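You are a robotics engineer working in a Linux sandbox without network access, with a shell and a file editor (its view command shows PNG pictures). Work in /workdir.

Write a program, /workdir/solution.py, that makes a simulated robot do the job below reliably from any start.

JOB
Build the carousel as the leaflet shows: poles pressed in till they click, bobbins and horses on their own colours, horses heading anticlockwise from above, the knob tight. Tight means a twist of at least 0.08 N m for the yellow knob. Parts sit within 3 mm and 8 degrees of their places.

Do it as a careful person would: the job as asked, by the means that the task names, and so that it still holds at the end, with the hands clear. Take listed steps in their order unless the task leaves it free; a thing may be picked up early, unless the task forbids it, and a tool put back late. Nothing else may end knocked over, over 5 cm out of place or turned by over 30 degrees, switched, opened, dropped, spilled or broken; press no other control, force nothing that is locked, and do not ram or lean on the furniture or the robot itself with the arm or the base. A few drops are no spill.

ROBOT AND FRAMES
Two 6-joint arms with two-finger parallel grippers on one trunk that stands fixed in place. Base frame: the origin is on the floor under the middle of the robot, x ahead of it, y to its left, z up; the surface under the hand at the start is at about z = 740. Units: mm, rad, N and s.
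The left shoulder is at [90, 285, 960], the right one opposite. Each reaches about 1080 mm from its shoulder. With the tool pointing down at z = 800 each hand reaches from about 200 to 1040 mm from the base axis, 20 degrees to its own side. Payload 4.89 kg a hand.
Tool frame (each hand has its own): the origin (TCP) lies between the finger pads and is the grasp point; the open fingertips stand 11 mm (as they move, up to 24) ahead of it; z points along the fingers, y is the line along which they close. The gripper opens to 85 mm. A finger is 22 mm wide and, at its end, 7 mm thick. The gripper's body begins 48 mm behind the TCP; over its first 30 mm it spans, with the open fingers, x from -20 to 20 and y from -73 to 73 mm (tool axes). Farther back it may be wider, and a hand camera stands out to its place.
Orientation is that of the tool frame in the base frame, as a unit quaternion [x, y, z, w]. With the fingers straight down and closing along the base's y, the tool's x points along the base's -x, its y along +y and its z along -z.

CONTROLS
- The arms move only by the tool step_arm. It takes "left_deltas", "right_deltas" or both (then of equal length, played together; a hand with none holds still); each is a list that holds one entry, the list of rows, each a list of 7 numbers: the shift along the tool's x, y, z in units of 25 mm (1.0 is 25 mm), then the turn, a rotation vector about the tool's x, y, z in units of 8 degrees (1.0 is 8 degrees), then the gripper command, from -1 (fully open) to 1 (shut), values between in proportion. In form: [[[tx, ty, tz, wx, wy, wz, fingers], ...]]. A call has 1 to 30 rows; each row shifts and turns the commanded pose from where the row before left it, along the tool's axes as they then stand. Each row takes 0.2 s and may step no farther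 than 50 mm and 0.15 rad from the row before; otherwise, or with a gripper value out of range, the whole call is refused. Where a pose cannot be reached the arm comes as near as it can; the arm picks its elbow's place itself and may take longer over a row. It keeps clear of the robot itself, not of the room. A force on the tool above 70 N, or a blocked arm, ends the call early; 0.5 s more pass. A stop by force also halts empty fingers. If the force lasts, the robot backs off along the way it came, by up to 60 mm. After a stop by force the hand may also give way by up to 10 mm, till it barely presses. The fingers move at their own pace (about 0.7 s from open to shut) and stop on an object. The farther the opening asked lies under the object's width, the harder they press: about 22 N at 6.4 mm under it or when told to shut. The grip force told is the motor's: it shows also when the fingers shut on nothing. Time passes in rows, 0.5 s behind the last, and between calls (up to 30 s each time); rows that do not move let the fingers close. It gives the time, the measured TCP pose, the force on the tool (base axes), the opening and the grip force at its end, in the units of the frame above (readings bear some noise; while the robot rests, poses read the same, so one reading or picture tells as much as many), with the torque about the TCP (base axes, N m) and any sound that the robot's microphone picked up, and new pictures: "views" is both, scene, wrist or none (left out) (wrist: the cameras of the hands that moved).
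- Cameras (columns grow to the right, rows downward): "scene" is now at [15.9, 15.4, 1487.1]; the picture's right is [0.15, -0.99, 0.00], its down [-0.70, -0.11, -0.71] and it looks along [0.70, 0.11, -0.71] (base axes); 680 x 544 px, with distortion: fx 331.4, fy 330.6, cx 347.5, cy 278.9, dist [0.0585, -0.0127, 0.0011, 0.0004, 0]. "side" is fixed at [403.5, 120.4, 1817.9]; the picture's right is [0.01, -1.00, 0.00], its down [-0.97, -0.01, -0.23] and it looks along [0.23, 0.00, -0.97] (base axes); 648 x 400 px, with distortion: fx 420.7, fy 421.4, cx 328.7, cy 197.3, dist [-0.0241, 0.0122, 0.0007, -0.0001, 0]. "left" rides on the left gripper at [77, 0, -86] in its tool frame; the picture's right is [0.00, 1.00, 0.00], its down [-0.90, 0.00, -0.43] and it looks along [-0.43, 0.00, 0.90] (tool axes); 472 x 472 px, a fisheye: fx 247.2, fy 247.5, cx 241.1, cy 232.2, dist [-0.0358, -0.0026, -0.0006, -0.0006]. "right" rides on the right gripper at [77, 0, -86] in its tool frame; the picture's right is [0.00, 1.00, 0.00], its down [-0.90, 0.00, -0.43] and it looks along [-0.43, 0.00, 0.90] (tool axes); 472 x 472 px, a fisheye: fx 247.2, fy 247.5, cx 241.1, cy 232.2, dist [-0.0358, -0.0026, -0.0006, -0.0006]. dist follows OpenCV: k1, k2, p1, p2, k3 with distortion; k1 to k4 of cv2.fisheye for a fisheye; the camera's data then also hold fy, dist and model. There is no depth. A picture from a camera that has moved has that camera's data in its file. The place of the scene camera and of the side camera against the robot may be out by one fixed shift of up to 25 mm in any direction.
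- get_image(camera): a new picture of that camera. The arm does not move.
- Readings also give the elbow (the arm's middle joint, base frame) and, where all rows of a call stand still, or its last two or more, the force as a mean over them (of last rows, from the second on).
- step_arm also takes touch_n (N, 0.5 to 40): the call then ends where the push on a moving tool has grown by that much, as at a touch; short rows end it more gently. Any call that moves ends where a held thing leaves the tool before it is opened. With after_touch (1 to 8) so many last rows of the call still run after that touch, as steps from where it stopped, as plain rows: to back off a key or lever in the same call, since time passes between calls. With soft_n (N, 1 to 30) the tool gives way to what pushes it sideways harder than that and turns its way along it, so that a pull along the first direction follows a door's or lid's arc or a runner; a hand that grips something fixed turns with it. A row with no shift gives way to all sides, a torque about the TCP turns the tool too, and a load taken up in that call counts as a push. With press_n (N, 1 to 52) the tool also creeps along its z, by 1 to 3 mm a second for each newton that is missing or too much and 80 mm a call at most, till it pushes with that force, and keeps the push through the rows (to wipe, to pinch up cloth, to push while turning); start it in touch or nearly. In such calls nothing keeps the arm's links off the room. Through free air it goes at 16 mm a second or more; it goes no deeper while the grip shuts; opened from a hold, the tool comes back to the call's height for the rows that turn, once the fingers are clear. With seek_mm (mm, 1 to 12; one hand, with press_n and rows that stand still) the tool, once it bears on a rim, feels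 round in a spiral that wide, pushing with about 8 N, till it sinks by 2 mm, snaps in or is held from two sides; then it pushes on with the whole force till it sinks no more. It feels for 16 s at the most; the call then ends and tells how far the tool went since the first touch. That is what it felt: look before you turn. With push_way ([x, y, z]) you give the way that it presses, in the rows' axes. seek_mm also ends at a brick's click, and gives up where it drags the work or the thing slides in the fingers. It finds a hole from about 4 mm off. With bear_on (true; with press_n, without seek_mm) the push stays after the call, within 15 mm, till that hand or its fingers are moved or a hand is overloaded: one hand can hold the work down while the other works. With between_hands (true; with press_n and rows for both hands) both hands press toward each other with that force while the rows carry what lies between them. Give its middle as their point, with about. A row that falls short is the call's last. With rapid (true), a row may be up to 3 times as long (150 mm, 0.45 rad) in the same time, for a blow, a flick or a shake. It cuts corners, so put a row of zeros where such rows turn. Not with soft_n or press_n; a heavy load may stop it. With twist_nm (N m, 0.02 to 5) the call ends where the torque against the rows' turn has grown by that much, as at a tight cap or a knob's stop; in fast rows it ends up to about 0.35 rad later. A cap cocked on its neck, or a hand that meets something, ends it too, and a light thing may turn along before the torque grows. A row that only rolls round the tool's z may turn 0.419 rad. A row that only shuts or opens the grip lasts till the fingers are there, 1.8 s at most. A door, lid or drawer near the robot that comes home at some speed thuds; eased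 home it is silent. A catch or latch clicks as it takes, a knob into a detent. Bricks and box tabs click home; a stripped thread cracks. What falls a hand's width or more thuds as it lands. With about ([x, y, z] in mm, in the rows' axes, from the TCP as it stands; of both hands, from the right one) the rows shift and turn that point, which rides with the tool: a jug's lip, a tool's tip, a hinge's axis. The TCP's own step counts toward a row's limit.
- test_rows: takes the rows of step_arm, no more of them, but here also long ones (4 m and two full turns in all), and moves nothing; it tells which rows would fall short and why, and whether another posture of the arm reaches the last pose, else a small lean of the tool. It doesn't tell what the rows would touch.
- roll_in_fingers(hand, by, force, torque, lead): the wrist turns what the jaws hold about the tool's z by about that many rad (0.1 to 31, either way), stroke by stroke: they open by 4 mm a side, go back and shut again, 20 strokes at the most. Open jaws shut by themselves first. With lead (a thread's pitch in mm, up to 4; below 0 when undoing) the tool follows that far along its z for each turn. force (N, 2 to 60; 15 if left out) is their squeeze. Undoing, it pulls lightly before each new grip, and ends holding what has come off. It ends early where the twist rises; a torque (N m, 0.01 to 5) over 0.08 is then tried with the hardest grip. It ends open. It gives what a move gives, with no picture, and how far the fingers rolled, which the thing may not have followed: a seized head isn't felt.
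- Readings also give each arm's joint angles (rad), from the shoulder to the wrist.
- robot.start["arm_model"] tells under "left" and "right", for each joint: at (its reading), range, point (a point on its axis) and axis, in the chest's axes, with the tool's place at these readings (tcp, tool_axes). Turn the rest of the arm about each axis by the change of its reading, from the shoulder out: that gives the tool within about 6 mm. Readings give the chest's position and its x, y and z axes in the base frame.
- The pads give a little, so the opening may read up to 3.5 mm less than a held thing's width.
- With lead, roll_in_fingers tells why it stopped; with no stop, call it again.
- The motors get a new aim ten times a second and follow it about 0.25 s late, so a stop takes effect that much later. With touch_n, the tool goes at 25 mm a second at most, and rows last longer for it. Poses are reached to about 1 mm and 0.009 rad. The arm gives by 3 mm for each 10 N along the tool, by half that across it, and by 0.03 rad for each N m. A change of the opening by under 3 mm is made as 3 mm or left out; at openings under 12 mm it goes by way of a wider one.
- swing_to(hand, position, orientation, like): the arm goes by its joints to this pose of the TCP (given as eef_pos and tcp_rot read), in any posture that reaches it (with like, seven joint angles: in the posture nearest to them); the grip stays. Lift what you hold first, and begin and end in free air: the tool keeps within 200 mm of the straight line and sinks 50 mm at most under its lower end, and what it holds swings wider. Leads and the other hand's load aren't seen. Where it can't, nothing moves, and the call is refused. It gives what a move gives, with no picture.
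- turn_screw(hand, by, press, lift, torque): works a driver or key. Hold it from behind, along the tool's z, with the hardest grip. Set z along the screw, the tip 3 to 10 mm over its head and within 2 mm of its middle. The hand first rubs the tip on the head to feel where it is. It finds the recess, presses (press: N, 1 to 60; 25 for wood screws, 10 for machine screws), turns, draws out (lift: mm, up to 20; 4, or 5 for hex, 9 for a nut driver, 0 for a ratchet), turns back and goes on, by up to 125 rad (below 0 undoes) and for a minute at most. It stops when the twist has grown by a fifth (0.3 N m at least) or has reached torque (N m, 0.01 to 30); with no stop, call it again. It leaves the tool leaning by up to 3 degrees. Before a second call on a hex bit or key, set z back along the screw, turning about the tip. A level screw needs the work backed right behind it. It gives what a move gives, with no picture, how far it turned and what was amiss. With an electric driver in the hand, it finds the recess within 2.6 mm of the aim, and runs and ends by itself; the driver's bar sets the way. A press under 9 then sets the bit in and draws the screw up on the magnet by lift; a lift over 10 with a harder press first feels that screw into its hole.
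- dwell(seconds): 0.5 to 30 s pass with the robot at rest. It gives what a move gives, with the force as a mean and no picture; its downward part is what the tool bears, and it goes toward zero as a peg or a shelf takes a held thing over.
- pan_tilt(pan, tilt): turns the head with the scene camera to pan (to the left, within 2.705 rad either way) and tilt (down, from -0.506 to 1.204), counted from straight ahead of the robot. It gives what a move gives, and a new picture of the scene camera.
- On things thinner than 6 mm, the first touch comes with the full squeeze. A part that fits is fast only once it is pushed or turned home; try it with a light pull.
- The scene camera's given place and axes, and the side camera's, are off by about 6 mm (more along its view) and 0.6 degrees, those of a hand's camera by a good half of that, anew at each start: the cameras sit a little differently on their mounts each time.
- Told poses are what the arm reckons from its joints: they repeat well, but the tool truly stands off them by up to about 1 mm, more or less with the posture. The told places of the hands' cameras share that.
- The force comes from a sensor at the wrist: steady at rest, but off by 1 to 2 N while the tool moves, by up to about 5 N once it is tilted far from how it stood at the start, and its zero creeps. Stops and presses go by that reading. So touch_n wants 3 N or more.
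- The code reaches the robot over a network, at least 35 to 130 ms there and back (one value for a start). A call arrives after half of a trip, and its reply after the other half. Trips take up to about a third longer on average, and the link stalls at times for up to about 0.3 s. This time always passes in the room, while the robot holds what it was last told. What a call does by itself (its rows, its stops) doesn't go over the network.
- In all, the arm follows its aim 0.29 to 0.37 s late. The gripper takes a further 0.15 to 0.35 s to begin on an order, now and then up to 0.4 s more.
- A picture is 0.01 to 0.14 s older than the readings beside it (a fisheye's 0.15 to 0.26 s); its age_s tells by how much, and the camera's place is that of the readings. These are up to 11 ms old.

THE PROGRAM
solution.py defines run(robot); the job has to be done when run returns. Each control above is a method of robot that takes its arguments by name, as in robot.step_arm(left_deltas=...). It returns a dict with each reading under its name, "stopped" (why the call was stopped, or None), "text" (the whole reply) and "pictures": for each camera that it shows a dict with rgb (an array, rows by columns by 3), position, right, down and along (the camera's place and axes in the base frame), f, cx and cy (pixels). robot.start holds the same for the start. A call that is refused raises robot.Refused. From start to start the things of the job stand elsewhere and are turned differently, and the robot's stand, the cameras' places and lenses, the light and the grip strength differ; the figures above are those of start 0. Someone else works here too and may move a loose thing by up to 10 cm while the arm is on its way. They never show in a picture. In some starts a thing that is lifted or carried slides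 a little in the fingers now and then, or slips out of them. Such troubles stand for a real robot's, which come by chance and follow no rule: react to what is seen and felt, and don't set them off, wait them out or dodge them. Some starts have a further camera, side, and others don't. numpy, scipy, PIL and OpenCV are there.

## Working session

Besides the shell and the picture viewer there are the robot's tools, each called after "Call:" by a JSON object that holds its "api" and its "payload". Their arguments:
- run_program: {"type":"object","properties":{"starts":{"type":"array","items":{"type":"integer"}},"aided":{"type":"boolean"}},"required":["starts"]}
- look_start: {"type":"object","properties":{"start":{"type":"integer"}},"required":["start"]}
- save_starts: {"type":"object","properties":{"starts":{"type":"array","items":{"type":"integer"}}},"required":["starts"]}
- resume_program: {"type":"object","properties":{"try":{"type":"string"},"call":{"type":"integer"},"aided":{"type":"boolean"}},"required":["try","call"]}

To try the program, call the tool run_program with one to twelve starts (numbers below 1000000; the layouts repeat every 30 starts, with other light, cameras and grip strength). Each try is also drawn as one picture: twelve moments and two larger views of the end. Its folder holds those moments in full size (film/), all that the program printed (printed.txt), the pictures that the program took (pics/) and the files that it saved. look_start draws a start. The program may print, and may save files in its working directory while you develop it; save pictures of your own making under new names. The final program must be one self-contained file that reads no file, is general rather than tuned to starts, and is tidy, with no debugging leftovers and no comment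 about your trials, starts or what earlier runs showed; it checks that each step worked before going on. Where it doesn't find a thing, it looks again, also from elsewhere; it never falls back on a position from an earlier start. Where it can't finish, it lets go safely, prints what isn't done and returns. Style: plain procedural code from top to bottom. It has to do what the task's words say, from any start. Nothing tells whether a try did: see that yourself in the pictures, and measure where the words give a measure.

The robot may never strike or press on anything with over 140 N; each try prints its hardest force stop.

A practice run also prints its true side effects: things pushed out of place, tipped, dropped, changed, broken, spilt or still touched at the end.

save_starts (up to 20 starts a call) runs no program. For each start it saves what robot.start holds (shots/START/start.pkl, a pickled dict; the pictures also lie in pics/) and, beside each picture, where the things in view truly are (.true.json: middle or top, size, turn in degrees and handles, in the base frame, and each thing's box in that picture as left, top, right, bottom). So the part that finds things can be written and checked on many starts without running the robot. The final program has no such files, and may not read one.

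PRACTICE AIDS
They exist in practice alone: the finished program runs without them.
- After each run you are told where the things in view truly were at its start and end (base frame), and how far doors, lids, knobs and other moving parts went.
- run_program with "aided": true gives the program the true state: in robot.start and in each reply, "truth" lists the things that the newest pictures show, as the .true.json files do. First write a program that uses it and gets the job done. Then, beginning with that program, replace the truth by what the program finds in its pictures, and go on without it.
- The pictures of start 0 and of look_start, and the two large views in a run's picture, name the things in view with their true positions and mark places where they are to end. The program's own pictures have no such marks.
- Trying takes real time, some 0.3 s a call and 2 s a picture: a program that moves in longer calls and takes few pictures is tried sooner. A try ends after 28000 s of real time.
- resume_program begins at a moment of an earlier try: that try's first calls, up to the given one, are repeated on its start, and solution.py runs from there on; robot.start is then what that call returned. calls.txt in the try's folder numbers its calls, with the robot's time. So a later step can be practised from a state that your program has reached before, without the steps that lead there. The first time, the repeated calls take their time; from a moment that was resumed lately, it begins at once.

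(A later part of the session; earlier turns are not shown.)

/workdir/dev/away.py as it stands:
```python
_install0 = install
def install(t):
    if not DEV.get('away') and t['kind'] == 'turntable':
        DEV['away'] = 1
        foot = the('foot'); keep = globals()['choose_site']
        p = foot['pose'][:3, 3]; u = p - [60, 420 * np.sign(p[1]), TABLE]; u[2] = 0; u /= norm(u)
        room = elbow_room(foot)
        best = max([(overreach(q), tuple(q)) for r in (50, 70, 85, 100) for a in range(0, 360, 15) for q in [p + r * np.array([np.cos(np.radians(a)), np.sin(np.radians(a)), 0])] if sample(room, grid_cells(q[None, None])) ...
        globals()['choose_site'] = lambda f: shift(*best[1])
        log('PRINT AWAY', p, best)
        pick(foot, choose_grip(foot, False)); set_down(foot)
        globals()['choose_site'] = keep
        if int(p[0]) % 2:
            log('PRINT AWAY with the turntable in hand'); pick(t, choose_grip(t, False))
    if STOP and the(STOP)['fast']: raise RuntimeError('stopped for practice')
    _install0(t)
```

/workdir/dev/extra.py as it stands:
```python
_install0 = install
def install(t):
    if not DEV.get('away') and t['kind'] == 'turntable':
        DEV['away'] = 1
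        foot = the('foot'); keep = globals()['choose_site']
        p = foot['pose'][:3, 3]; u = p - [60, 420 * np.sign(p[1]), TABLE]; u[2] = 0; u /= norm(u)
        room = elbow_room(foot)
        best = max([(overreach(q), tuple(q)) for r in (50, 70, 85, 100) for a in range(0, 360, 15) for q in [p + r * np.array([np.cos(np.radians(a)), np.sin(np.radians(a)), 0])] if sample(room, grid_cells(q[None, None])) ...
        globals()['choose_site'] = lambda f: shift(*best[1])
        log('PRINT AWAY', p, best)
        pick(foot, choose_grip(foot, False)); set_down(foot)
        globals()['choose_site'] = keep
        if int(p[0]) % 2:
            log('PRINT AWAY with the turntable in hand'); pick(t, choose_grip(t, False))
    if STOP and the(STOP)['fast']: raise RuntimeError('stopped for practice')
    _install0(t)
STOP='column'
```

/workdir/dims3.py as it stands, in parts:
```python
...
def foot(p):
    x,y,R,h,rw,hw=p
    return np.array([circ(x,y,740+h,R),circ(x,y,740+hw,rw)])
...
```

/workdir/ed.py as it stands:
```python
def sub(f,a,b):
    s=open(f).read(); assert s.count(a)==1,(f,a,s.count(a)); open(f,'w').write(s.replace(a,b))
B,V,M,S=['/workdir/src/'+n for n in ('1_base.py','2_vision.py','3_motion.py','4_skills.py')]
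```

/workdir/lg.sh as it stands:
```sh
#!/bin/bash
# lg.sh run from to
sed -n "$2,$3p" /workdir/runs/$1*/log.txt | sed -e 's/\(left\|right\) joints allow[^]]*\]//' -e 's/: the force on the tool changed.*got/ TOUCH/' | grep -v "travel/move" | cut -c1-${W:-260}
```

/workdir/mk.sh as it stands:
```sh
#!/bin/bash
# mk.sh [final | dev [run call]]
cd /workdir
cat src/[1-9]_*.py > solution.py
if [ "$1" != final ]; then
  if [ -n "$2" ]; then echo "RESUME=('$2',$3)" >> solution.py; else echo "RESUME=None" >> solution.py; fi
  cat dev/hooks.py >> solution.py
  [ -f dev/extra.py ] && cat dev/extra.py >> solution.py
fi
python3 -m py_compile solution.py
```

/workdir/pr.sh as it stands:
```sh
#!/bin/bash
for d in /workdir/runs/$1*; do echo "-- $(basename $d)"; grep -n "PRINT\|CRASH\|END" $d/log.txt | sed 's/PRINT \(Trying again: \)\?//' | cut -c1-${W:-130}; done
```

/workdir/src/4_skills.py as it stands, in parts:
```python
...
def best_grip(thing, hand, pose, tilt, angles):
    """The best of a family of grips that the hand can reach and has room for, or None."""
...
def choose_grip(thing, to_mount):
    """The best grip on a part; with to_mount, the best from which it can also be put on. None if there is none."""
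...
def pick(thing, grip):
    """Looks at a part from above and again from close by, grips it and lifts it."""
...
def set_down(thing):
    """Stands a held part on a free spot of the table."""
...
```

Call:
{"api": "run_program", "payload": {"starts": [25,44,48,38], "aided": true}}

```text
start 25: the program ran to its end; ended at 387 s after 172 calls; force stops 0; side effects: none; picture: runs/030_start25/film.png
truly, at the start (base frame, mm): carousel foot middle [810.0, -42.0, 853.0], turned -87.0 degrees; carousel turntable middle [815.0, 191.0, 758.0], turned -69.0 degrees; centre column middle [596.0, 330.0, 792.0], turned -52.0 degrees; red bobbin middle [559.0, -320.0, 750.0], turned -81.0 degrees; red horse middle [617.0, 182.0, 769.0], turned -3.0 degrees; yellow bobbin middle [612.0, -330.0, 761.0], turned 37.0 degrees; yellow horse middle [604.0, -109.0, 769.0], turned -131.0 degrees; green bobbin middle [680.0, -110.0, 753.0], turned 155.0 degrees; green horse middle [639.0, 448.0, 769.0], turned 104.0 degrees; purple bobbin middle [618.0, -437.0, 758.0], turned 91.0 degrees; purple horse middle [625.0, -16.0, 769.0], turned 13.0 degrees; orange bobbin middle [611.0, -249.0, 755.0], turned 140.0 degrees; orange horse middle [845.0, 452.0, 769.0], turned 22.0 degrees; striped canopy middle [765.0, -265.0, 766.0], turned -85.0 degrees; white pole middle [706.0, -463.0, 805.0], turned -94.0 degrees; white pole middle [743.0, -466.0, 805.0], turned -94.0 degrees
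truly, at the end (base frame, mm): carousel foot middle [804.0, -43.0, 853.0], turned -88.0 degrees; carousel turntable middle [804.0, -43.0, 777.0], turned 50.0 degrees; centre column middle [804.0, -43.0, 848.0], turned -90.0 degrees; red bobbin middle [559.0, -320.0, 750.0], turned -81.0 degrees; red horse middle [617.0, 182.0, 769.0], turned -3.0 degrees; yellow bobbin middle [612.0, -330.0, 761.0], turned 37.0 degrees; yellow horse middle [604.0, -109.0, 769.0], turned -131.0 degrees; green bobbin middle [680.0, -110.0, 753.0], turned 155.0 degrees; green horse middle [639.0, 448.0, 769.0], turned 104.0 degrees; purple bobbin middle [618.0, -437.0, 758.0], turned 91.0 degrees; purple horse middle [625.0, -16.0, 769.0], turned 13.0 degrees; orange bobbin middle [611.0, -249.0, 755.0], turned 140.0 degrees; orange horse middle [845.0, 452.0, 769.0], turned 22.0 degrees; striped canopy middle [765.0, -265.0, 766.0], turned -85.0 degrees; white pole middle [706.0, -463.0, 805.0], turned -94.0 degrees; white pole middle [743.0, -466.0, 805.0], turned -94.0 degrees
CRASH RuntimeError('stopped for practice')
                                   ^^^^^^^^^^^^^^^^^^^^^^^^^^^^^^^^^^^^^^^^^^
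RuntimeError: stopped for practice

start 44: the program ran to its end; ended at 170 s after 65 calls; force stops 0; side effects: none; picture: runs/030_start44/film.png
truly, at the start (base frame, mm): carousel foot middle [803.0, -102.0, 853.0], turned -98.0 degrees; carousel turntable middle [764.0, 140.0, 758.0], turned -177.0 degrees; centre column middle [624.0, 225.0, 792.0], turned -84.0 degrees; red bobbin middle [759.0, -571.0, 750.0], turned -86.0 degrees; red horse middle [588.0, -143.0, 769.0], turned -173.0 degrees; yellow bobbin middle [628.0, -388.0, 761.0], turned -22.0 degrees; yellow horse middle [622.0, 59.0, 769.0], turned 105.0 degrees; green bobbin middle [648.0, -490.0, 753.0], turned -111.0 degrees; green horse middle [735.0, 402.0, 769.0], turned 178.0 degrees; purple bobbin middle [712.0, -366.0, 758.0], turned 176.0 degrees; purple horse middle [597.0, 346.0, 769.0], turned 131.0 degrees; orange bobbin middle [628.0, -314.0, 755.0], turned 9.0 degrees; orange horse middle [803.0, 346.0, 769.0], turned -87.0 degrees; striped canopy middle [853.0, -315.0, 766.0], turned -179.0 degrees; white pole middle [715.0, -467.0, 805.0], turned -88.0 degrees; white pole middle [753.0, -466.0, 805.0], turned -88.0 degrees
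truly, at the end (base frame, mm): carousel foot middle [804.0, -103.0, 853.0], turned -98.0 degrees; carousel turntable middle [764.0, 140.0, 758.0], turned -177.0 degrees; centre column middle [624.0, 225.0, 792.0], turned -84.0 degrees; red bobbin middle [759.0, -571.0, 750.0], turned -86.0 degrees; red horse middle [588.0, -143.0, 769.0], turned -173.0 degrees; yellow bobbin middle [628.0, -388.0, 761.0], turned -22.0 degrees; yellow horse middle [622.0, 59.0, 769.0], turned 105.0 degrees; green bobbin middle [648.0, -490.0, 753.0], turned -111.0 degrees; green horse middle [735.0, 402.0, 769.0], turned 178.0 degrees; purple bobbin middle [712.0, -366.0, 758.0], turned 176.0 degrees; purple horse middle [597.0, 346.0, 769.0], turned 131.0 degrees; orange bobbin middle [628.0, -314.0, 755.0], turned 9.0 degrees; orange horse middle [803.0, 346.0, 769.0], turned -87.0 degrees; striped canopy middle [853.0, -315.0, 766.0], turned -179.0 degrees; white pole middle [715.0, -467.0, 805.0], turned -88.0 degrees; white pole middle [753.0, -466.0, 805.0], turned -88.0 degrees
Giving up: the right arm has no free way. Not done: turntable, column, pole, pole, pole, pole, pole, red bobbin, green bobbin, orange bobbin, purple bobbin, yellow bobbin, red horse, green horse, orange horse, purple horse, yellow horse, canopy, knob.
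Withdrawing: the right arm has no free way.

start 48: the program ran to its end; ended at 167 s after 67 calls; force stops 0; side effects: none; picture: runs/030_start48/film.png
truly, at the start (base frame, mm): carousel foot middle [796.0, -94.0, 853.0], turned -97.0 degrees; carousel turntable middle [822.0, 162.0, 758.0], turned -70.0 degrees; centre column middle [922.0, 378.0, 792.0], turned 54.0 degrees; red bobbin middle [653.0, -303.0, 750.0], turned -103.0 degrees; red horse middle [619.0, 212.0, 769.0], turned 9.0 degrees; yellow bobbin middle [669.0, -85.0, 761.0], turned -66.0 degrees; yellow horse middle [601.0, 116.0, 769.0], turned -153.0 degrees; green bobbin middle [596.0, -272.0, 753.0], turned -155.0 degrees; green horse middle [616.0, 283.0, 769.0], turned -153.0 degrees; purple bobbin middle [977.0, -491.0, 758.0], turned 171.0 degrees; purple horse middle [592.0, -187.0, 769.0], turned -172.0 degrees; orange bobbin middle [595.0, -38.0, 755.0], turned 145.0 degrees; orange horse middle [762.0, 417.0, 769.0], turned -89.0 degrees; striped canopy middle [792.0, -315.0, 766.0], turned -85.0 degrees; white pole middle [717.0, -527.0, 805.0], turned -71.0 degrees; white pole middle [752.0, -514.0, 805.0], turned -71.0 degrees
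truly, at the end (base frame, mm): carousel foot middle [796.0, -94.0, 853.0], turned -97.0 degrees; carousel turntable middle [822.0, 162.0, 758.0], turned -70.0 degrees; centre column middle [922.0, 378.0, 792.0], turned 54.0 degrees; red bobbin middle [653.0, -303.0, 750.0], turned -103.0 degrees; red horse middle [619.0, 212.0, 769.0], turned 9.0 degrees; yellow bobbin middle [669.0, -85.0, 761.0], turned -66.0 degrees; yellow horse middle [601.0, 116.0, 769.0], turned -153.0 degrees; green bobbin middle [596.0, -272.0, 753.0], turned -155.0 degrees; green horse middle [616.0, 283.0, 769.0], turned -153.0 degrees; purple bobbin middle [977.0, -491.0, 758.0], turned 171.0 degrees; purple horse middle [592.0, -187.0, 769.0], turned -172.0 degrees; orange bobbin middle [595.0, -38.0, 755.0], turned 145.0 degrees; orange horse middle [762.0, 417.0, 769.0], turned -89.0 degrees; striped canopy middle [792.0, -315.0, 766.0], turned -85.0 degrees; white pole middle [717.0, -527.0, 805.0], turned -71.0 degrees; white pole middle [752.0, -514.0, 805.0], turned -71.0 degrees
Giving up: the right arm has no free way. Not done: turntable, column, pole, pole, pole, pole, pole, red bobbin, green bobbin, orange bobbin, purple bobbin, yellow bobbin, red horse, green horse, orange horse, purple horse, yellow horse, canopy, knob.
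Withdrawing: the right arm has no free way.

start 38: the program ran to its end; ended at 124 s after 47 calls; force stops 0; side effects: none; picture: runs/030_start38/film.png
truly, at the start (base frame, mm): carousel foot middle [784.0, -90.0, 853.0], turned 84.0 degrees; carousel turntable middle [789.0, 121.0, 758.0], turned -90.0 degrees; centre column middle [678.0, 289.0, 792.0], turned -98.0 degrees; red bobbin middle [598.0, -312.0, 750.0], turned 27.0 degrees; red horse middle [877.0, 302.0, 769.0], turned 81.0 degrees; yellow bobbin middle [584.0, -355.0, 761.0], turned -92.0 degrees; yellow horse middle [558.0, -30.0, 769.0], turned -117.0 degrees; green bobbin middle [644.0, -95.0, 753.0], turned 24.0 degrees; green horse middle [585.0, 283.0, 769.0], turned -80.0 degrees; purple bobbin middle [555.0, -540.0, 758.0], turned 128.0 degrees; purple horse middle [626.0, 386.0, 769.0], turned 129.0 degrees; orange bobbin middle [558.0, -121.0, 755.0], turned 15.0 degrees; orange horse middle [560.0, 183.0, 769.0], turned 65.0 degrees; striped canopy middle [804.0, -308.0, 766.0], turned -83.0 degrees; white pole middle [661.0, -467.0, 805.0], turned -100.0 degrees; white pole middle [699.0, -474.0, 805.0], turned -100.0 degrees
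truly, at the end (base frame, mm): carousel foot middle [784.0, -90.0, 853.0], turned 84.0 degrees; carousel turntable middle [789.0, 121.0, 758.0], turned -90.0 degrees; centre column middle [678.0, 289.0, 792.0], turned -98.0 degrees; red bobbin middle [598.0, -312.0, 750.0], turned 27.0 degrees; red horse middle [877.0, 302.0, 769.0], turned 81.0 degrees; yellow bobbin middle [584.0, -355.0, 761.0], turned -92.0 degrees; yellow horse middle [558.0, -30.0, 769.0], turned -117.0 degrees; green bobbin middle [644.0, -95.0, 753.0], turned 24.0 degrees; green horse middle [585.0, 283.0, 769.0], turned -80.0 degrees; purple bobbin middle [555.0, -540.0, 758.0], turned 128.0 degrees; purple horse middle [626.0, 386.0, 769.0], turned 129.0 degrees; orange bobbin middle [558.0, -121.0, 755.0], turned 15.0 degrees; orange horse middle [560.0, 183.0, 769.0], turned 65.0 degrees; striped canopy middle [804.0, -308.0, 766.0], turned -83.0 degrees; white pole middle [661.0, -467.0, 805.0], turned -100.0 degrees; white pole middle [699.0, -474.0, 805.0], turned -100.0 degrees
CRASH .cos(np.radians(a)), np.sin(np.radians(a)), 0])] if sample(room, grid_cells(q[None, None]))[0, 0] > 15])
ValueError: max() iterable argument is empty
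```

```bash
cd /workdir; ./pr.sh 030; for r in 030_start25 030_start44; do n=$(grep -n "AWAY" runs/$r/log.txt | head -1 | cut -d: -f1); W=200 ./lg.sh $r $n $((n+32)); done
```

```text
-- 030_start25
59:AWAY [811.2 -42.9 740. ] (np.float64(82.41061827994452), (np.float64(884.8077196317076), np.float64(-0.3846546404533342), np.fl
80:AWAY with the turntable in hand
88:not where it was: turntable.
180:CRASH Traceback (most recent call last):
194:END real 421 cpu 44
-- 030_start38
58:CRASH Traceback (most recent call last):
71:END real 197 cpu 39
-- 030_start44
58:AWAY [ 803.  -102.3  740. ] (np.float64(81.04002351044107), (np.float64(903.0400235104411), np.float64(-102.30032680075924), np
71:the right arm has no free way.
73:the right arm has no free way.
75:the right arm has no free way.
77:the right arm has no free way.
79:the right arm has no free way.
81:the right arm has no free way.
83:the right arm has no free way.
85:Giving up: the right arm has no free way. Not done: turntable, column, pole, pole, pole, pole, pole, red bobbin, green bobbin, 
86:Withdrawing: the right arm has no free way.
91:END real 223 cpu 38
-- 030_start48
58:AWAY [796.8 -93.9 740. ] (np.float64(62.214555011287075), (np.float64(883.4015104116914), np.float64(-43.93704881226652), np.fl
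73:the right arm has no free way.
75:the right arm has no free way.
77:the right arm has no free way.
79:the right arm has no free way.
81:the right arm has no free way.
83:the right arm has no free way.
85:the right arm has no free way.
87:Giving up: the right arm has no free way. Not done: turntable, column, pole, pole, pole, pole, pole, red bobbin, green bobbin, 
88:Withdrawing: the right arm has no free way.
93:END real 228 cpu 38
PRINT AWAY [811.2 -42.9 740. ] (np.float64(82.41061827994452), (np.float64(884.8077196317076), np.float64(-0.3846546404533342), np.float64(740.0)))
   grip foot (False,) ('right', 'tilt 20', 'gap', 20, 'merit 10.0', 'roll 1') dt 0.2
#49 t134 pick/set_fingers r 2  [ 377.1 -678.5 1080.6] F [ 0.   0.4 -0.2] Mz 0.000 w 31.9 g 0.1 
   fit foot loose 1 pics [52] share 0.95 moved [-1.5 -0.6 -0.1] [ 0.   0.  -0.2] at [809.7 -43.5 739.9] lean 0.0 TRUE-err [-0.3 -1.5 -0.3] tilt 0
   fit foot loose 1 pics [52] share 0.96 moved [ 0.5 -0.5 -0.1] [ 0.   0.  -0.3] at [809.7 -43.5 739.9] lean 0.0 TRUE-err [-0.3 -1.5 -0.3] tilt 0
   fit foot loose 1 pics [52, 55] share 0.97 moved [-0.1 -0.1 -0.3] [-0.   0.  -0.1] at [809.6 -43.6 739.7] lean 0.0 TRUE-err [-0.4 -1.6 -0.6] tilt 0
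#56 t147 pick/settle r 3  [807.1 -44.1 972.4] F [-0.2 -0.5 -0.2] Mz 0.070 w 31.9 g 0.1 
#57 t150 pick/lower r 7 {'touch_n': 5} [806.9 -44.2 947. ] F [ 0.  -0.4 -0.4] Mz 0.070 w 31.9 g 0.2 
#58 t151 pick/settle r 2  [806.8 -44.2 946.9] F [ 0.3 -0.3 -0.5] Mz 0.050 w 31.9 g 0.0 
#59 t152 pick/set_fingers r 2  [806.2 -44.4 946.8] F [ 0.1 -2.2 -0.6] Mz 0.060 w 11.7 g 34.5 
#61 t155 rise/move r 4  [806.6 -44.4 963.1] F [ 0.  -0.6 -5. ] Mz 0.060 w 11.7 g 34.6 
   fit foot held 1 pics [64] share 0.93 moved [ 0.3  0.5 -0.2] [ 0.1  0.1 -0.1] at [885.5   1.7 760. ] lean 0.6 TRUE-err [ 0.  -1.3 -0.2] tilt 1
#65 t160 set_down/settle r 2  [881.2  -1.5 962.9] F [ 0.   0.4 -4.2] Mz 0.020 w 11.7 g 34.7 
#66 t161 set_down/settle r 2  [880.8  -1.4 962.2] F [ 0.4  0.1 -5.2] Mz 0.010 w 11.7 g 34.8 
#67 t166 set_down/lower r 30 {'touch_n': 3.5} [881.2  -1.8 947.1] F [ 0.7 -0.1 -3.1] Mz 0.030 w 11.7 g 35.0 stopped in row 22 (right hand) TOUCH
#69 t168 release/set_fingers r 2  [881.3  -1.8 947.1] F [-0.2 -0.3 -0.8] Mz 0.040 w 21.1 g 0.2 
#70 t170 rise/move r 4  [880.7  -1.7 992.3] F [ 0.4 -0.5 -1. ] Mz 0.050 w 21.1 g 0.0 
PRINT AWAY with the turntable in hand
   grip turntable (False,) ('left', 'tilt 41', 'gap', 20, 'merit 3.3', 'roll 89') dt 0.3
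#73 t180 pick/set_fingers l 2  [ 378.1  679.3 1079.1] F [ 0.1 -0.7  0. ] Mz -0.020 w 58.3 g 0.1 
   search canopy 0.39 [ 763.4 -270.9  740. ] lean 0 TRUE-err [-1.6 -5.9  0. ] tilt 0 dt 0.2
   search turntable 0.83 [876. 252. 740.] lean 0 TRUE-err [0. 1. 0.] tilt 0 dt 0.0
PRINT Trying again: not where it was: turntable.
===== turntable call 76 real 249
   grip foot (False,) ('right', 'tilt 20', 'gap', 20, 'merit 6.5', 'roll -12') dt 0.1
PRINT AWAY [ 803.  -102.3  740. ] (np.float64(81.04002351044107), (np.float64(903.0400235104411), np.float64(-102.30032680075924), np.float64(740.0)))
   grip foot (False,) ('right', 'tilt 0', 'gap', 20, 'merit 13.4', 'roll -4') dt 0.2
#49 t138 pick/set_fingers r 2  [ 379.1 -680.1 1079.7] F [-0.2 -0.4  0.2] Mz 0.000 w 32.4 g 0.2 
   fit foot loose 1 pics [52] share 0.96 moved [ 0.6 -1.5  0. ] [-0.  -0.  -0.1] at [ 803.6 -103.8  740. ] lean 0.0 TRUE-err [ 0.6 -1.8 -0.2] tilt 0
   fit foot loose 1 pics [52] share 0.96 moved [0.5 0.5 0. ] [-0.  -0.  -0.3] at [ 803.6 -103.8  740. ] lean 0.0 TRUE-err [ 0.6 -1.8 -0.2] tilt 0
   fit foot loose 1 pics [52, 55] share 0.98 moved [-0.1 -0.1 -0.1] [-0.  -0.  -0.5] at [ 803.5 -103.9  739.9] lean 0.0 TRUE-err [ 0.5 -1.9 -0.4] tilt 0
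#56 t150 pick/settle r 3  [ 803.7 -104.1  973.3] F [ 0.3 -0.2  0.5] Mz 0.010 w 32.4 g 0.0 
#57 t152 pick/lower r 7 {'touch_n': 5} [ 803.1 -103.8  948.2] F [0.3 0.1 0.5] Mz 0.020 w 32.4 g 0.1 
#58 t154 pick/set_fingers r 2  [ 803.  -103.5  948.2] F [-0.6  1.7  0.2] Mz 0.020 w 12.1 g 25.3 
#60 t156 rise/move r 4  [ 803.2 -103.1  964.2] F [ 0.2  0.2 -4.1] Mz -0.010 w 12.1 g 24.7 
PRINT Trying again: the right arm has no free way.
===== turntable call 60 real 213
PRINT Trying again: the right arm has no free way.
===== turntable call 60 real 213
PRINT Trying again: the right arm has no free way.
===== turntable call 60 real 213
PRINT Trying again: the right arm has no free way.
===== turntable call 60 real 213
PRINT Trying again: the right arm has no free way.
===== turntable call 60 real 213
PRINT Trying again: the right arm has no free way.
===== turntable call 60 real 213
PRINT Trying again: the right arm has no free way.
===== turntable call 60 real 213
PRINT Giving up: the right arm has no free way. Not done: turntable, column, pole, pole, pole, pole, pole, red bobbin, green bobbin, orange bobbin, purple bobbin, yellow bobbin, red horse, green horse
PRINT Withdrawing: the right arm has no free way.
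#61 t159 let_go/lower r 13 {'touch_n': 4} [ 803.5 -103.8  948.3] F [-0.6 -0.3 -2.1] Mz 0.020 w 12.1 g 25.4 stopped in row 11 (right hand) TOUCH
#63 t162 release/set_fingers r 2  [ 803.5 -103.8  948.3] F [0.1 0.2 0.7] Mz 0.000 w 21.4 g 0.1 
#64 t163 rise/move r 4  [ 803.2 -103.8  993.5] F [ 0.  -0.2  0.3] Mz -0.020 w 21.4 g 0.0 
```

View /workdir/runs/030_start44/film.png

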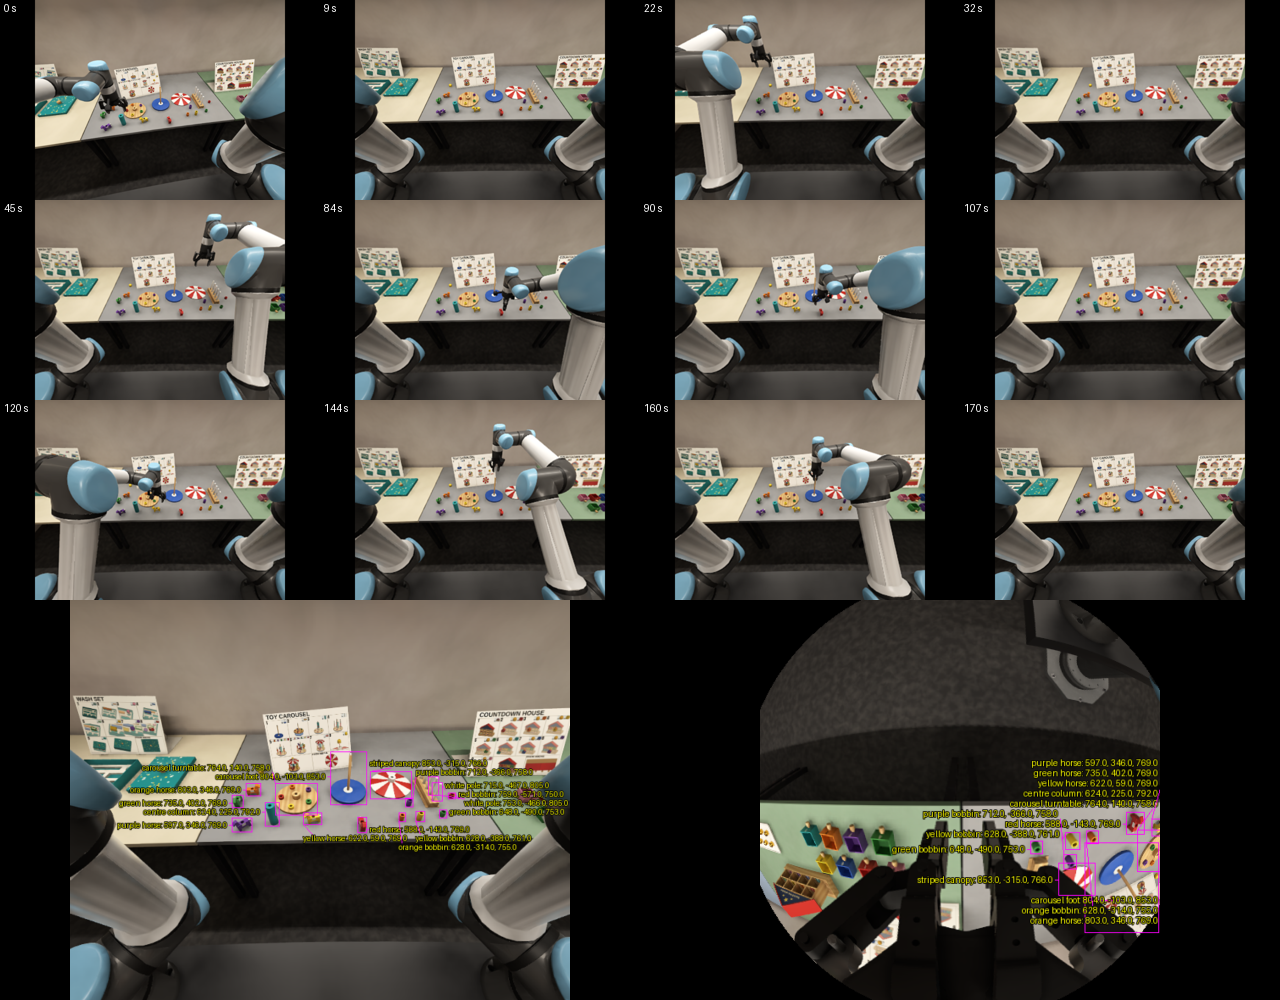

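```bash
cd /workdir; python3 - <<'E'
from ed import *
f='dev/away.py'
sub(f,"pick(foot, choose_grip(foot, False)); set_down(foot)","pick(foot, best_grip(foot, 'right' if p[1] < 0 else 'left', foot['pose'], 40, range(0, 360, 15))); set_down(foot)")
sub(f,"[0, 0] > 15","[0, 0] > 9")
sub(f,"(50, 70, 85, 100)","(0, 50, 70, 85, 100)")
sub(f,"if int(p[0]) % 2:","if p[0] > 800 or p[0] < 770:")
E
cat dev/away.py > dev/extra.py; echo "STOP='turntable'" >> dev/extra.py; ./mk.sh dev
```

```text
(no output)
```

Call:
{"api": "run_program", "payload": {"starts": [44,48,53,47], "aided": true}}

```text
start 44: the program ran to its end; ended at 309 s after 141 calls; force stops 0; side effects: none; picture: runs/031_start44/film.png
truly, at the start (base frame, mm): carousel foot middle [803.0, -102.0, 853.0], turned -98.0 degrees; carousel turntable middle [764.0, 140.0, 758.0], turned -177.0 degrees; centre column middle [624.0, 225.0, 792.0], turned -84.0 degrees; red bobbin middle [759.0, -571.0, 750.0], turned -86.0 degrees; red horse middle [588.0, -143.0, 769.0], turned -173.0 degrees; yellow bobbin middle [628.0, -388.0, 761.0], turned -22.0 degrees; yellow horse middle [622.0, 59.0, 769.0], turned 105.0 degrees; green bobbin middle [648.0, -490.0, 753.0], turned -111.0 degrees; green horse middle [735.0, 402.0, 769.0], turned 178.0 degrees; purple bobbin middle [712.0, -366.0, 758.0], turned 176.0 degrees; purple horse middle [597.0, 346.0, 769.0], turned 131.0 degrees; orange bobbin middle [628.0, -314.0, 755.0], turned 9.0 degrees; orange horse middle [803.0, 346.0, 769.0], turned -87.0 degrees; striped canopy middle [853.0, -315.0, 766.0], turned -179.0 degrees; white pole middle [715.0, -467.0, 805.0], turned -88.0 degrees; white pole middle [753.0, -466.0, 805.0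], turned -88.0 degrees
truly, at the end (base frame, mm): carousel foot middle [731.0, -144.0, 853.0], turned -105.0 degrees; carousel turntable middle [731.0, -144.0, 777.0], turned -155.0 degrees; centre column middle [624.0, 225.0, 792.0], turned -84.0 degrees; red bobbin middle [759.0, -571.0, 750.0], turned -86.0 degrees; red horse middle [588.0, -143.0, 769.0], turned -173.0 degrees; yellow bobbin middle [628.0, -388.0, 761.0], turned -22.0 degrees; yellow horse middle [622.0, 59.0, 769.0], turned 105.0 degrees; green bobbin middle [648.0, -490.0, 753.0], turned -111.0 degrees; green horse middle [735.0, 402.0, 769.0], turned 178.0 degrees; purple bobbin middle [712.0, -366.0, 758.0], turned 176.0 degrees; purple horse middle [597.0, 346.0, 769.0], turned 131.0 degrees; orange bobbin middle [628.0, -314.0, 755.0], turned 9.0 degrees; orange horse middle [803.0, 346.0, 769.0], turned -87.0 degrees; striped canopy middle [853.0, -315.0, 766.0], turned -179.0 degrees; white pole middle [715.0, -467.0, 805.0], turned -88.0 degrees; white pole middle [753.0, -466.0, 805.0], turned -88.0 degrees
CRASH RuntimeError('stopped for practice')
                                   ^^^^^^^^^^^^^^^^^^^^^^^^^^^^^^^^^^^^^^^^^^
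RuntimeError: stopped for practice

start 48: the program ran to its end; ended at 264 s after 123 calls; force stops 0; side effects: none; picture: runs/031_start48/film.png
truly, at the start (base frame, mm): carousel foot middle [796.0, -94.0, 853.0], turned -97.0 degrees; carousel turntable middle [822.0, 162.0, 758.0], turned -70.0 degrees; centre column middle [922.0, 378.0, 792.0], turned 54.0 degrees; red bobbin middle [653.0, -303.0, 750.0], turned -103.0 degrees; red horse middle [619.0, 212.0, 769.0], turned 9.0 degrees; yellow bobbin middle [669.0, -85.0, 761.0], turned -66.0 degrees; yellow horse middle [601.0, 116.0, 769.0], turned -153.0 degrees; green bobbin middle [596.0, -272.0, 753.0], turned -155.0 degrees; green horse middle [616.0, 283.0, 769.0], turned -153.0 degrees; purple bobbin middle [977.0, -491.0, 758.0], turned 171.0 degrees; purple horse middle [592.0, -187.0, 769.0], turned -172.0 degrees; orange bobbin middle [595.0, -38.0, 755.0], turned 145.0 degrees; orange horse middle [762.0, 417.0, 769.0], turned -89.0 degrees; striped canopy middle [792.0, -315.0, 766.0], turned -85.0 degrees; white pole middle [717.0, -527.0, 805.0], turned -71.0 degrees; white pole middle [752.0, -514.0, 805.0], turned -71.0 degrees
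truly, at the end (base frame, mm): carousel foot middle [811.0, -103.0, 853.0], turned -89.0 degrees; carousel turntable middle [812.0, -103.0, 777.0], turned -70.0 degrees; centre column middle [922.0, 378.0, 792.0], turned 54.0 degrees; red bobbin middle [653.0, -303.0, 750.0], turned -103.0 degrees; red horse middle [619.0, 212.0, 769.0], turned 9.0 degrees; yellow bobbin middle [669.0, -85.0, 761.0], turned -66.0 degrees; yellow horse middle [601.0, 116.0, 769.0], turned -153.0 degrees; green bobbin middle [596.0, -272.0, 753.0], turned -155.0 degrees; green horse middle [616.0, 283.0, 769.0], turned -153.0 degrees; purple bobbin middle [977.0, -491.0, 758.0], turned 171.0 degrees; purple horse middle [592.0, -187.0, 769.0], turned -172.0 degrees; orange bobbin middle [595.0, -38.0, 755.0], turned 145.0 degrees; orange horse middle [762.0, 417.0, 769.0], turned -89.0 degrees; striped canopy middle [792.0, -315.0, 766.0], turned -85.0 degrees; white pole middle [717.0, -527.0, 805.0], turned -71.0 degrees; white pole middle [752.0, -514.0, 805.0], turned -71.0 degrees
CRASH RuntimeError('stopped for practice')
                                   ^^^^^^^^^^^^^^^^^^^^^^^^^^^^^^^^^^^^^^^^^^
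RuntimeError: stopped for practice

start 53: the program ran to its end; ended at 332 s after 153 calls; force stops 0; side effects: none; picture: runs/031_start53/film.png
truly, at the start (base frame, mm): carousel foot middle [757.0, -40.0, 853.0], turned -90.0 degrees; carousel turntable middle [749.0, 186.0, 758.0], turned -108.0 degrees; centre column middle [691.0, 456.0, 792.0], turned 59.0 degrees; red bobbin middle [517.0, 182.0, 750.0], turned 12.0 degrees; red horse middle [671.0, 378.0, 769.0], turned -113.0 degrees; yellow bobbin middle [551.0, -178.0, 761.0], turned 39.0 degrees; yellow horse middle [549.0, -108.0, 769.0], turned -37.0 degrees; green bobbin middle [596.0, -514.0, 753.0], turned 55.0 degrees; green horse middle [759.0, 382.0, 769.0], turned -63.0 degrees; purple bobbin middle [541.0, -494.0, 758.0], turned 33.0 degrees; purple horse middle [574.0, 79.0, 769.0], turned -176.0 degrees; orange bobbin middle [569.0, 5.0, 755.0], turned -132.0 degrees; orange horse middle [853.0, 407.0, 769.0], turned -60.0 degrees; striped canopy middle [732.0, -259.0, 766.0], turned -89.0 degrees; white pole middle [671.0, -417.0, 805.0], turned -89.0 degrees; white pole middle [709.0, -416.0, 805.0], turned -89.0 degrees
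truly, at the end (base frame, mm): carousel foot middle [790.0, 19.0, 853.0], turned -96.0 degrees; carousel turntable middle [791.0, 20.0, 777.0], turned -107.0 degrees; centre column middle [691.0, 456.0, 792.0], turned 59.0 degrees; red bobbin middle [517.0, 182.0, 750.0], turned 12.0 degrees; red horse middle [671.0, 378.0, 769.0], turned -113.0 degrees; yellow bobbin middle [551.0, -178.0, 761.0], turned 39.0 degrees; yellow horse middle [549.0, -108.0, 769.0], turned -37.0 degrees; green bobbin middle [596.0, -514.0, 753.0], turned 55.0 degrees; green horse middle [759.0, 382.0, 769.0], turned -63.0 degrees; purple bobbin middle [541.0, -494.0, 758.0], turned 33.0 degrees; purple horse middle [574.0, 79.0, 769.0], turned -176.0 degrees; orange bobbin middle [569.0, 5.0, 755.0], turned -132.0 degrees; orange horse middle [853.0, 407.0, 769.0], turned -60.0 degrees; striped canopy middle [732.0, -259.0, 766.0], turned -89.0 degrees; white pole middle [671.0, -417.0, 805.0], turned -89.0 degrees; white pole middle [709.0, -416.0, 805.0], turned -89.0 degrees
CRASH RuntimeError('stopped for practice')
                                   ^^^^^^^^^^^^^^^^^^^^^^^^^^^^^^^^^^^^^^^^^^
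RuntimeError: stopped for practice

start 47: the program ran to its end; ended at 316 s after 143 calls; force stops 0; side effects: none; picture: runs/031_start47/film.png
truly, at the start (base frame, mm): carousel foot middle [753.0, -58.0, 853.0], turned -19.0 degrees; carousel turntable middle [784.0, 201.0, 758.0], turned -1.0 degrees; centre column middle [818.0, 366.0, 792.0], turned 79.0 degrees; red bobbin middle [530.0, -459.0, 750.0], turned 18.0 degrees; red horse middle [617.0, 447.0, 769.0], turned -82.0 degrees; yellow bobbin middle [676.0, -521.0, 761.0], turned 147.0 degrees; yellow horse middle [558.0, 192.0, 769.0], turned 82.0 degrees; green bobbin middle [636.0, -235.0, 753.0], turned 42.0 degrees; green horse middle [743.0, 393.0, 769.0], turned -8.0 degrees; purple bobbin middle [680.0, -294.0, 758.0], turned 115.0 degrees; purple horse middle [565.0, -72.0, 769.0], turned -56.0 degrees; orange bobbin middle [623.0, -454.0, 755.0], turned 96.0 degrees; orange horse middle [585.0, 37.0, 769.0], turned 40.0 degrees; striped canopy middle [834.0, -310.0, 766.0], turned -93.0 degrees; white pole middle [786.0, -518.0, 805.0], turned -74.0 degrees; white pole middle [822.0, -507.0, 805.0], turned -74.0 degrees
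truly, at the end (base frame, mm): carousel foot middle [797.0, -28.0, 853.0], turned -22.0 degrees; carousel turntable middle [796.0, -28.0, 777.0], turned 7.0 degrees; centre column middle [818.0, 366.0, 792.0], turned 79.0 degrees; red bobbin middle [530.0, -459.0, 750.0], turned 18.0 degrees; red horse middle [617.0, 447.0, 769.0], turned -82.0 degrees; yellow bobbin middle [676.0, -521.0, 761.0], turned 147.0 degrees; yellow horse middle [558.0, 192.0, 769.0], turned 82.0 degrees; green bobbin middle [636.0, -235.0, 753.0], turned 42.0 degrees; green horse middle [743.0, 393.0, 769.0], turned -8.0 degrees; purple bobbin middle [680.0, -294.0, 758.0], turned 115.0 degrees; purple horse middle [565.0, -72.0, 769.0], turned -56.0 degrees; orange bobbin middle [623.0, -454.0, 755.0], turned 96.0 degrees; orange horse middle [585.0, 37.0, 769.0], turned 40.0 degrees; striped canopy middle [834.0, -310.0, 766.0], turned -93.0 degrees; white pole middle [786.0, -518.0, 805.0], turned -74.0 degrees; white pole middle [822.0, -507.0, 805.0], turned -74.0 degrees
CRASH RuntimeError('stopped for practice')
                                   ^^^^^^^^^^^^^^^^^^^^^^^^^^^^^^^^^^^^^^^^^^
RuntimeError: stopped for practice
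```

```bash
cd /workdir; ./pr.sh 031
```

```text
-- 031_start44
58:AWAY [ 803.1 -102.1  740. ] (np.float64(81.10256209460567), (np.float64(903.1025620946057), np.float64(-102.09645891859238), np
76:AWAY with the turntable in hand
226:CRASH Traceback (most recent call last):
240:END real 324 cpu 49
-- 031_start47
61:AWAY [754.1 -58.8 740. ] (np.float64(39.31896353050695), (np.float64(840.6622336833209), np.float64(-8.839167349179384), np.flo
79:AWAY with the turntable in hand
153:CRASH Traceback (most recent call last):
167:END real 308 cpu 42
-- 031_start48
58:AWAY [797.1 -94.6 740. ] (np.float64(71.70962820433942), (np.float64(893.7096282043394), np.float64(-120.48562582592822), np.fl
168:CRASH Traceback (most recent call last):
182:END real 271 cpu 45
-- 031_start53
58:AWAY [758.7 -40.7 740. ] (np.float64(43.18463315354916), (np.float64(845.2950611589623), np.float64(9.34823638899082), np.float
81:AWAY with the turntable in hand
159:CRASH Traceback (most recent call last):
173:END real 325 cpu 43
```

```bash
cd /workdir; W=170 ./lg.sh 031_start44 76 225 | grep -v "fit .* held" | cut -c1-170 | head -70
```

```text
PRINT AWAY with the turntable in hand
   grip turntable (False,) ('right', 'tilt 41', 'gap', 20, 'merit 3.6', 'roll -69') dt 0.7
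#69 t173 pick/set_fingers r 2  [ 896.6 -103.4  992.2] F [-2.  -0.3  1.8] Mz -0.050 w 58.5 g 0.1 
   fit turntable loose 1 pics [72] share 0.86 moved [ 1.2 -0.7  0. ] [-0.  -0.  -0.1] at [765.  139.9 740. ] lean 0.0 TRUE-err [ 1.  -0.1  0. ] tilt 0
   fit turntable loose 1 pics [72] share 0.86 moved [-0.9  1.2  0. ] [-0.  -0.  -0.1] at [765.  139.9 740. ] lean 0.0 TRUE-err [ 1.  -0.1  0. ] tilt 0
   search purple horse 0.57 [592.4 352.3 740. ] lean 0 TRUE-err [-5.9  8.4 -0.5] tilt 0 yaw -11.0 dt 0.5
   fit turntable loose 1 pics [72, 75] share 0.84 moved [-0.1  0.  -0.2] [ 0.  0. -0.] at [764.9 139.9 739.9] lean 0.0 TRUE-err [ 0.9 -0.1 -0.1] tilt 0
#76 t184 pick/settle r 3  [765.2 133.2 804.4] F [ 0.7 -1.6  1.4] Mz 0.050 w 58.5 g 0.1 
#77 t186 pick/lower r 7 {'touch_n': 5} [764.8 133.4 779.5] F [ 0.6 -1.8  1.7] Mz 0.030 w 58.5 g 0.1 
#78 t188 pick/set_fingers r 2  [764.8 133.3 779.5] F [ 1.1 -1.5  1.3] Mz 0.020 w 37.8 g 24.9 
#80 t190 rise/move r 4  [764.6 133.9 795.4] F [ 0.6 -1.6 -1.9] Mz 0.030 w 37.8 g 24.9 
===== turntable call 80 real 204
   grip turntable (True,) ('right', 'tilt 41', 'gap', 20, 'merit 21.8', 'roll -72') dt 0.4
#84 t196 set_down/settle r 3  [763.   53.  794.1] F [ 0.5 -1.8 -1. ] Mz 0.020 w 37.8 g 24.7 
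#85 t197 set_down/settle r 2  [763.1  53.1 794.6] F [ 0.9 -1.5 -1.1] Mz 0.060 w 37.8 g 25.1 
#86 t202 set_down/lower r 30 {'touch_n': 3.5} [764.3  54.1 779.6] F [ 0.3 -1.6 -1.3] Mz 0.010 w 37.8 g 24.4 stopped in row 23 (right hand) TOUCH
#88 t205 release/set_fingers r 2  [764.4  54.2 779.8] F [ 0.4 -1.7  1.5] Mz 0.010 w 47.6 g 0.1 
#89 t206 rise/move r 4  [763.7  52.9 824.9] F [ 0.3 -1.6  1.1] Mz -0.010 w 47.6 g 0.0 
   grip foot (False,) ('right', 'tilt 20', 'gap', 20, 'merit 9.0', 'roll -3') dt 0.1
#90 t208 pick/set_fingers r 2  [763.7  52.9 824.7] F [ 0.4 -1.6  1.2] Mz 0.000 w 31.6 g 0.1 
   fit foot loose 1 pics [93] share 1.00 moved [-0.  -0.4 -0.3] [-0.  -0.   0.4] at [ 903.1 -102.5  739.7] lean 0.0 TRUE-err [ 1.1 -1.5 -0.6] tilt 0
   fit foot loose 1 pics [93] share 1.00 moved [-0.  -0.4 -0.3] [-0.  -0.   0.4] at [ 903.1 -102.5  739.7] lean 0.0 TRUE-err [ 1.1 -1.5 -0.6] tilt 0
   fit foot loose 1 pics [93, 96] share 0.95 moved [ 0.2  0.1 -0.2] [-0.  -0.   0.1] at [ 903.3 -102.4  739.5] lean 0.0 TRUE-err [ 1.3 -1.4 -0.8] tilt 0
#97 t218 pick/settle r 3  [ 900.2 -103.   971.9] F [-1.   0.   1.1] Mz 0.000 w 31.6 g 0.1 
#98 t220 pick/lower r 7 {'touch_n': 5} [ 899.3 -103.2  947.3] F [-1.   0.2  0.9] Mz -0.030 w 31.6 g 0.0 
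#99 t222 pick/set_fingers r 2  [ 899.2 -102.9  947.2] F [-1.1  1.1  1.2] Mz 0.010 w 12.1 g 24.4 
#101 t224 rise/move r 4  [ 899.9 -103.3  963.6] F [-1.1 -0.4 -3.5] Mz -0.030 w 12.1 g 25.0 
#105 t231 set_down/settle r 2  [ 728.2 -144.7  963.5] F [-1.  -0.3 -2.9] Mz -0.010 w 12.1 g 24.4 
#106 t236 set_down/lower r 30 {'touch_n': 3.5} [ 727.6 -144.8  947.5] F [-1.4 -0.5 -1.7] Mz -0.010 w 12.1 g 25.1 stopped in row 22 (right hand) TOUCH
#108 t238 release/set_fingers r 2  [ 727.6 -144.7  947.5] F [-1.   0.   0.9] Mz -0.020 w 21.4 g 0.0 
#109 t240 rise/move r 4  [ 727.7 -144.7  992.3] F [-1.  -0.2  0.9] Mz -0.010 w 21.4 g 0.0 
   grip turntable (True,) ('right', 'tilt 41', 'gap', 20, 'merit 20.5', 'roll -4') dt 0.7
#110 t242 pick/set_fingers r 2  [ 727.7 -144.6  992.6] F [-0.9  0.   1. ] Mz -0.020 w 58.5 g 0.0 
   fit turntable loose 1 pics [113] share 0.86 moved [ 0.9  0.3 -0. ] [-0.  -0.   0.2] at [764.9  60.3 740. ] lean 0.0 TRUE-err [ 0.9 -0.7 -0. ] tilt 0
   fit turntable loose 1 pics [113] share 0.86 moved [ 0.9  0.3 -0. ] [-0.  -0.   0.2] at [764.9  60.3 740. ] lean 0.0 TRUE-err [ 0.9 -0.7 -0. ] tilt 0
   fit turntable loose 1 pics [113, 116] share 0.83 moved [ 0.3  0.1 -0.1] [-0. -0.  0.] at [765.2  60.4 739.9] lean 0.0 TRUE-err [ 1.2 -0.6 -0.1] tilt 0
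#117 t252 pick/settle r 3  [759.1  56.7 804.2] F [-1.9 -0.4  2.5] Mz -0.050 w 58.5 g 0.0 
#118 t254 pick/lower r 7 {'touch_n': 5} [759.9  56.7 779.5] F [-1.4 -0.3  2.4] Mz -0.070 w 58.5 g 0.0 
#119 t255 pick/settle r 2  [758.7  56.5 779.3] F [-1.6 -0.4  2.4] Mz -0.060 w 58.5 g 0.1 
#120 t257 pick/set_fingers r 2  [758.5  56.7 779.4] F [-2.   0.1  2.4] Mz 0.010 w 36.7 g 25.2 
#122 t259 rise/move r 4  [759.2  56.7 795. ] F [-1.8 -0.7 -0.6] Mz -0.050 w 35.9 g 25.1 
   fit foot loose 1 pics [125] share 0.93 moved [-1.  -0.1 -0.3] [ 0. -0.  0.] at [ 731.  -144.1  739.7] lean 0.0 TRUE-err [ 1.  -0.1 -0.6] tilt 0
   fitF foot loose 1 pics [125] share 0.80 moved [-0.  -0.1 -0. ] [0. 0. 0.] at [ 731.  -144.3  739.6] lean 0.0 TRUE-err [ 1.  -0.3 -0.6] tilt 0
   fit foot loose 1 pics [125, 128] share 1.00 moved [ 0.   0.2 -1. ] [ 0. -0. -0.] at [ 731.  -144.1  739. ] lean 0.0 TRUE-err [ 1.  -0.1 -1.2] tilt 0
   fitF foot loose 1 pics [125, 128] share 0.80 moved [-0.1  0.  -0. ] [ 0. -0.  0.] at [ 731.  -144.1  739. ] lean 0.0 TRUE-err [ 1.  -0.1 -1.3] tilt 0
#130 t280 feel_down/lower r 3 {'touch_n': 5.0} [ 726.5 -151.8 1008. ] F [-1.2 -1.  -0.6] Mz -0.060 w 35.9 g 25.2 
#131 t281 feel_down/settle r 2  [ 726.6 -151.6 1007.1] F [-1.1 -1.1 -0.7] Mz -0.040 w 35.9 g 24.7 
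#132 t288 feel_down/lower r 29 {'touch_n': 4} [ 727.  -151.7  984.8] F [-1.3 -1.  -0.7] Mz -0.030 w 35.9 g 25.1 
#133 t294 feel_down/lower r 30 {'touch_n': 8} [ 727.3 -151.8  837.6] F [-1.5 -1.5 -0.5] Mz -0.010 w 35.9 g 24.9 
#134 t296 feel_down/lower r 7 {'touch_n': 8} [ 727.7 -152.4  803.4] F [-2.4  0.6 -0.6] Mz -0.040 w 35.9 g 25.2 
#135 t299 mount/lower r 9 {'touch_n': 3.5} [ 727.7 -152.2  799. ] F [-1.  -1.3 -0.8] Mz -0.030 w 35.9 g 25.0 stopped in row 9 (right hand) TOUCH
#137 t302 release/set_fingers r 2  [ 727.7 -152.1  799.2] F [-0.8 -1.2  2. ] Mz -0.030 w 46.0 g 0.1 
#138 t306 rise/move r 20  [ 727.8 -152.1 1029.1] F [-0.8 -1.2  1.8] Mz -0.020 w 46.0 g 0.1 
   fit turntable mounted 2 pics [141] share 0.90 moved [ 1.4 -0.9 -0.2] [-0.  -0.  -5.3] at [ 732.4 -144.9  759.3] lean 0.0 TRUE-err [ 1.4 -0.9  0.3] tilt 0
   fit turntable mounted 1 pics [141] share 0.92 moved [ 0.2 -0.1 -0.2] [-0.1 -0.1 -0. ] at [ 732.6 -145.   759.1] lean 0.1 TRUE-err [ 1.6 -1.   0.1] tilt 0
```

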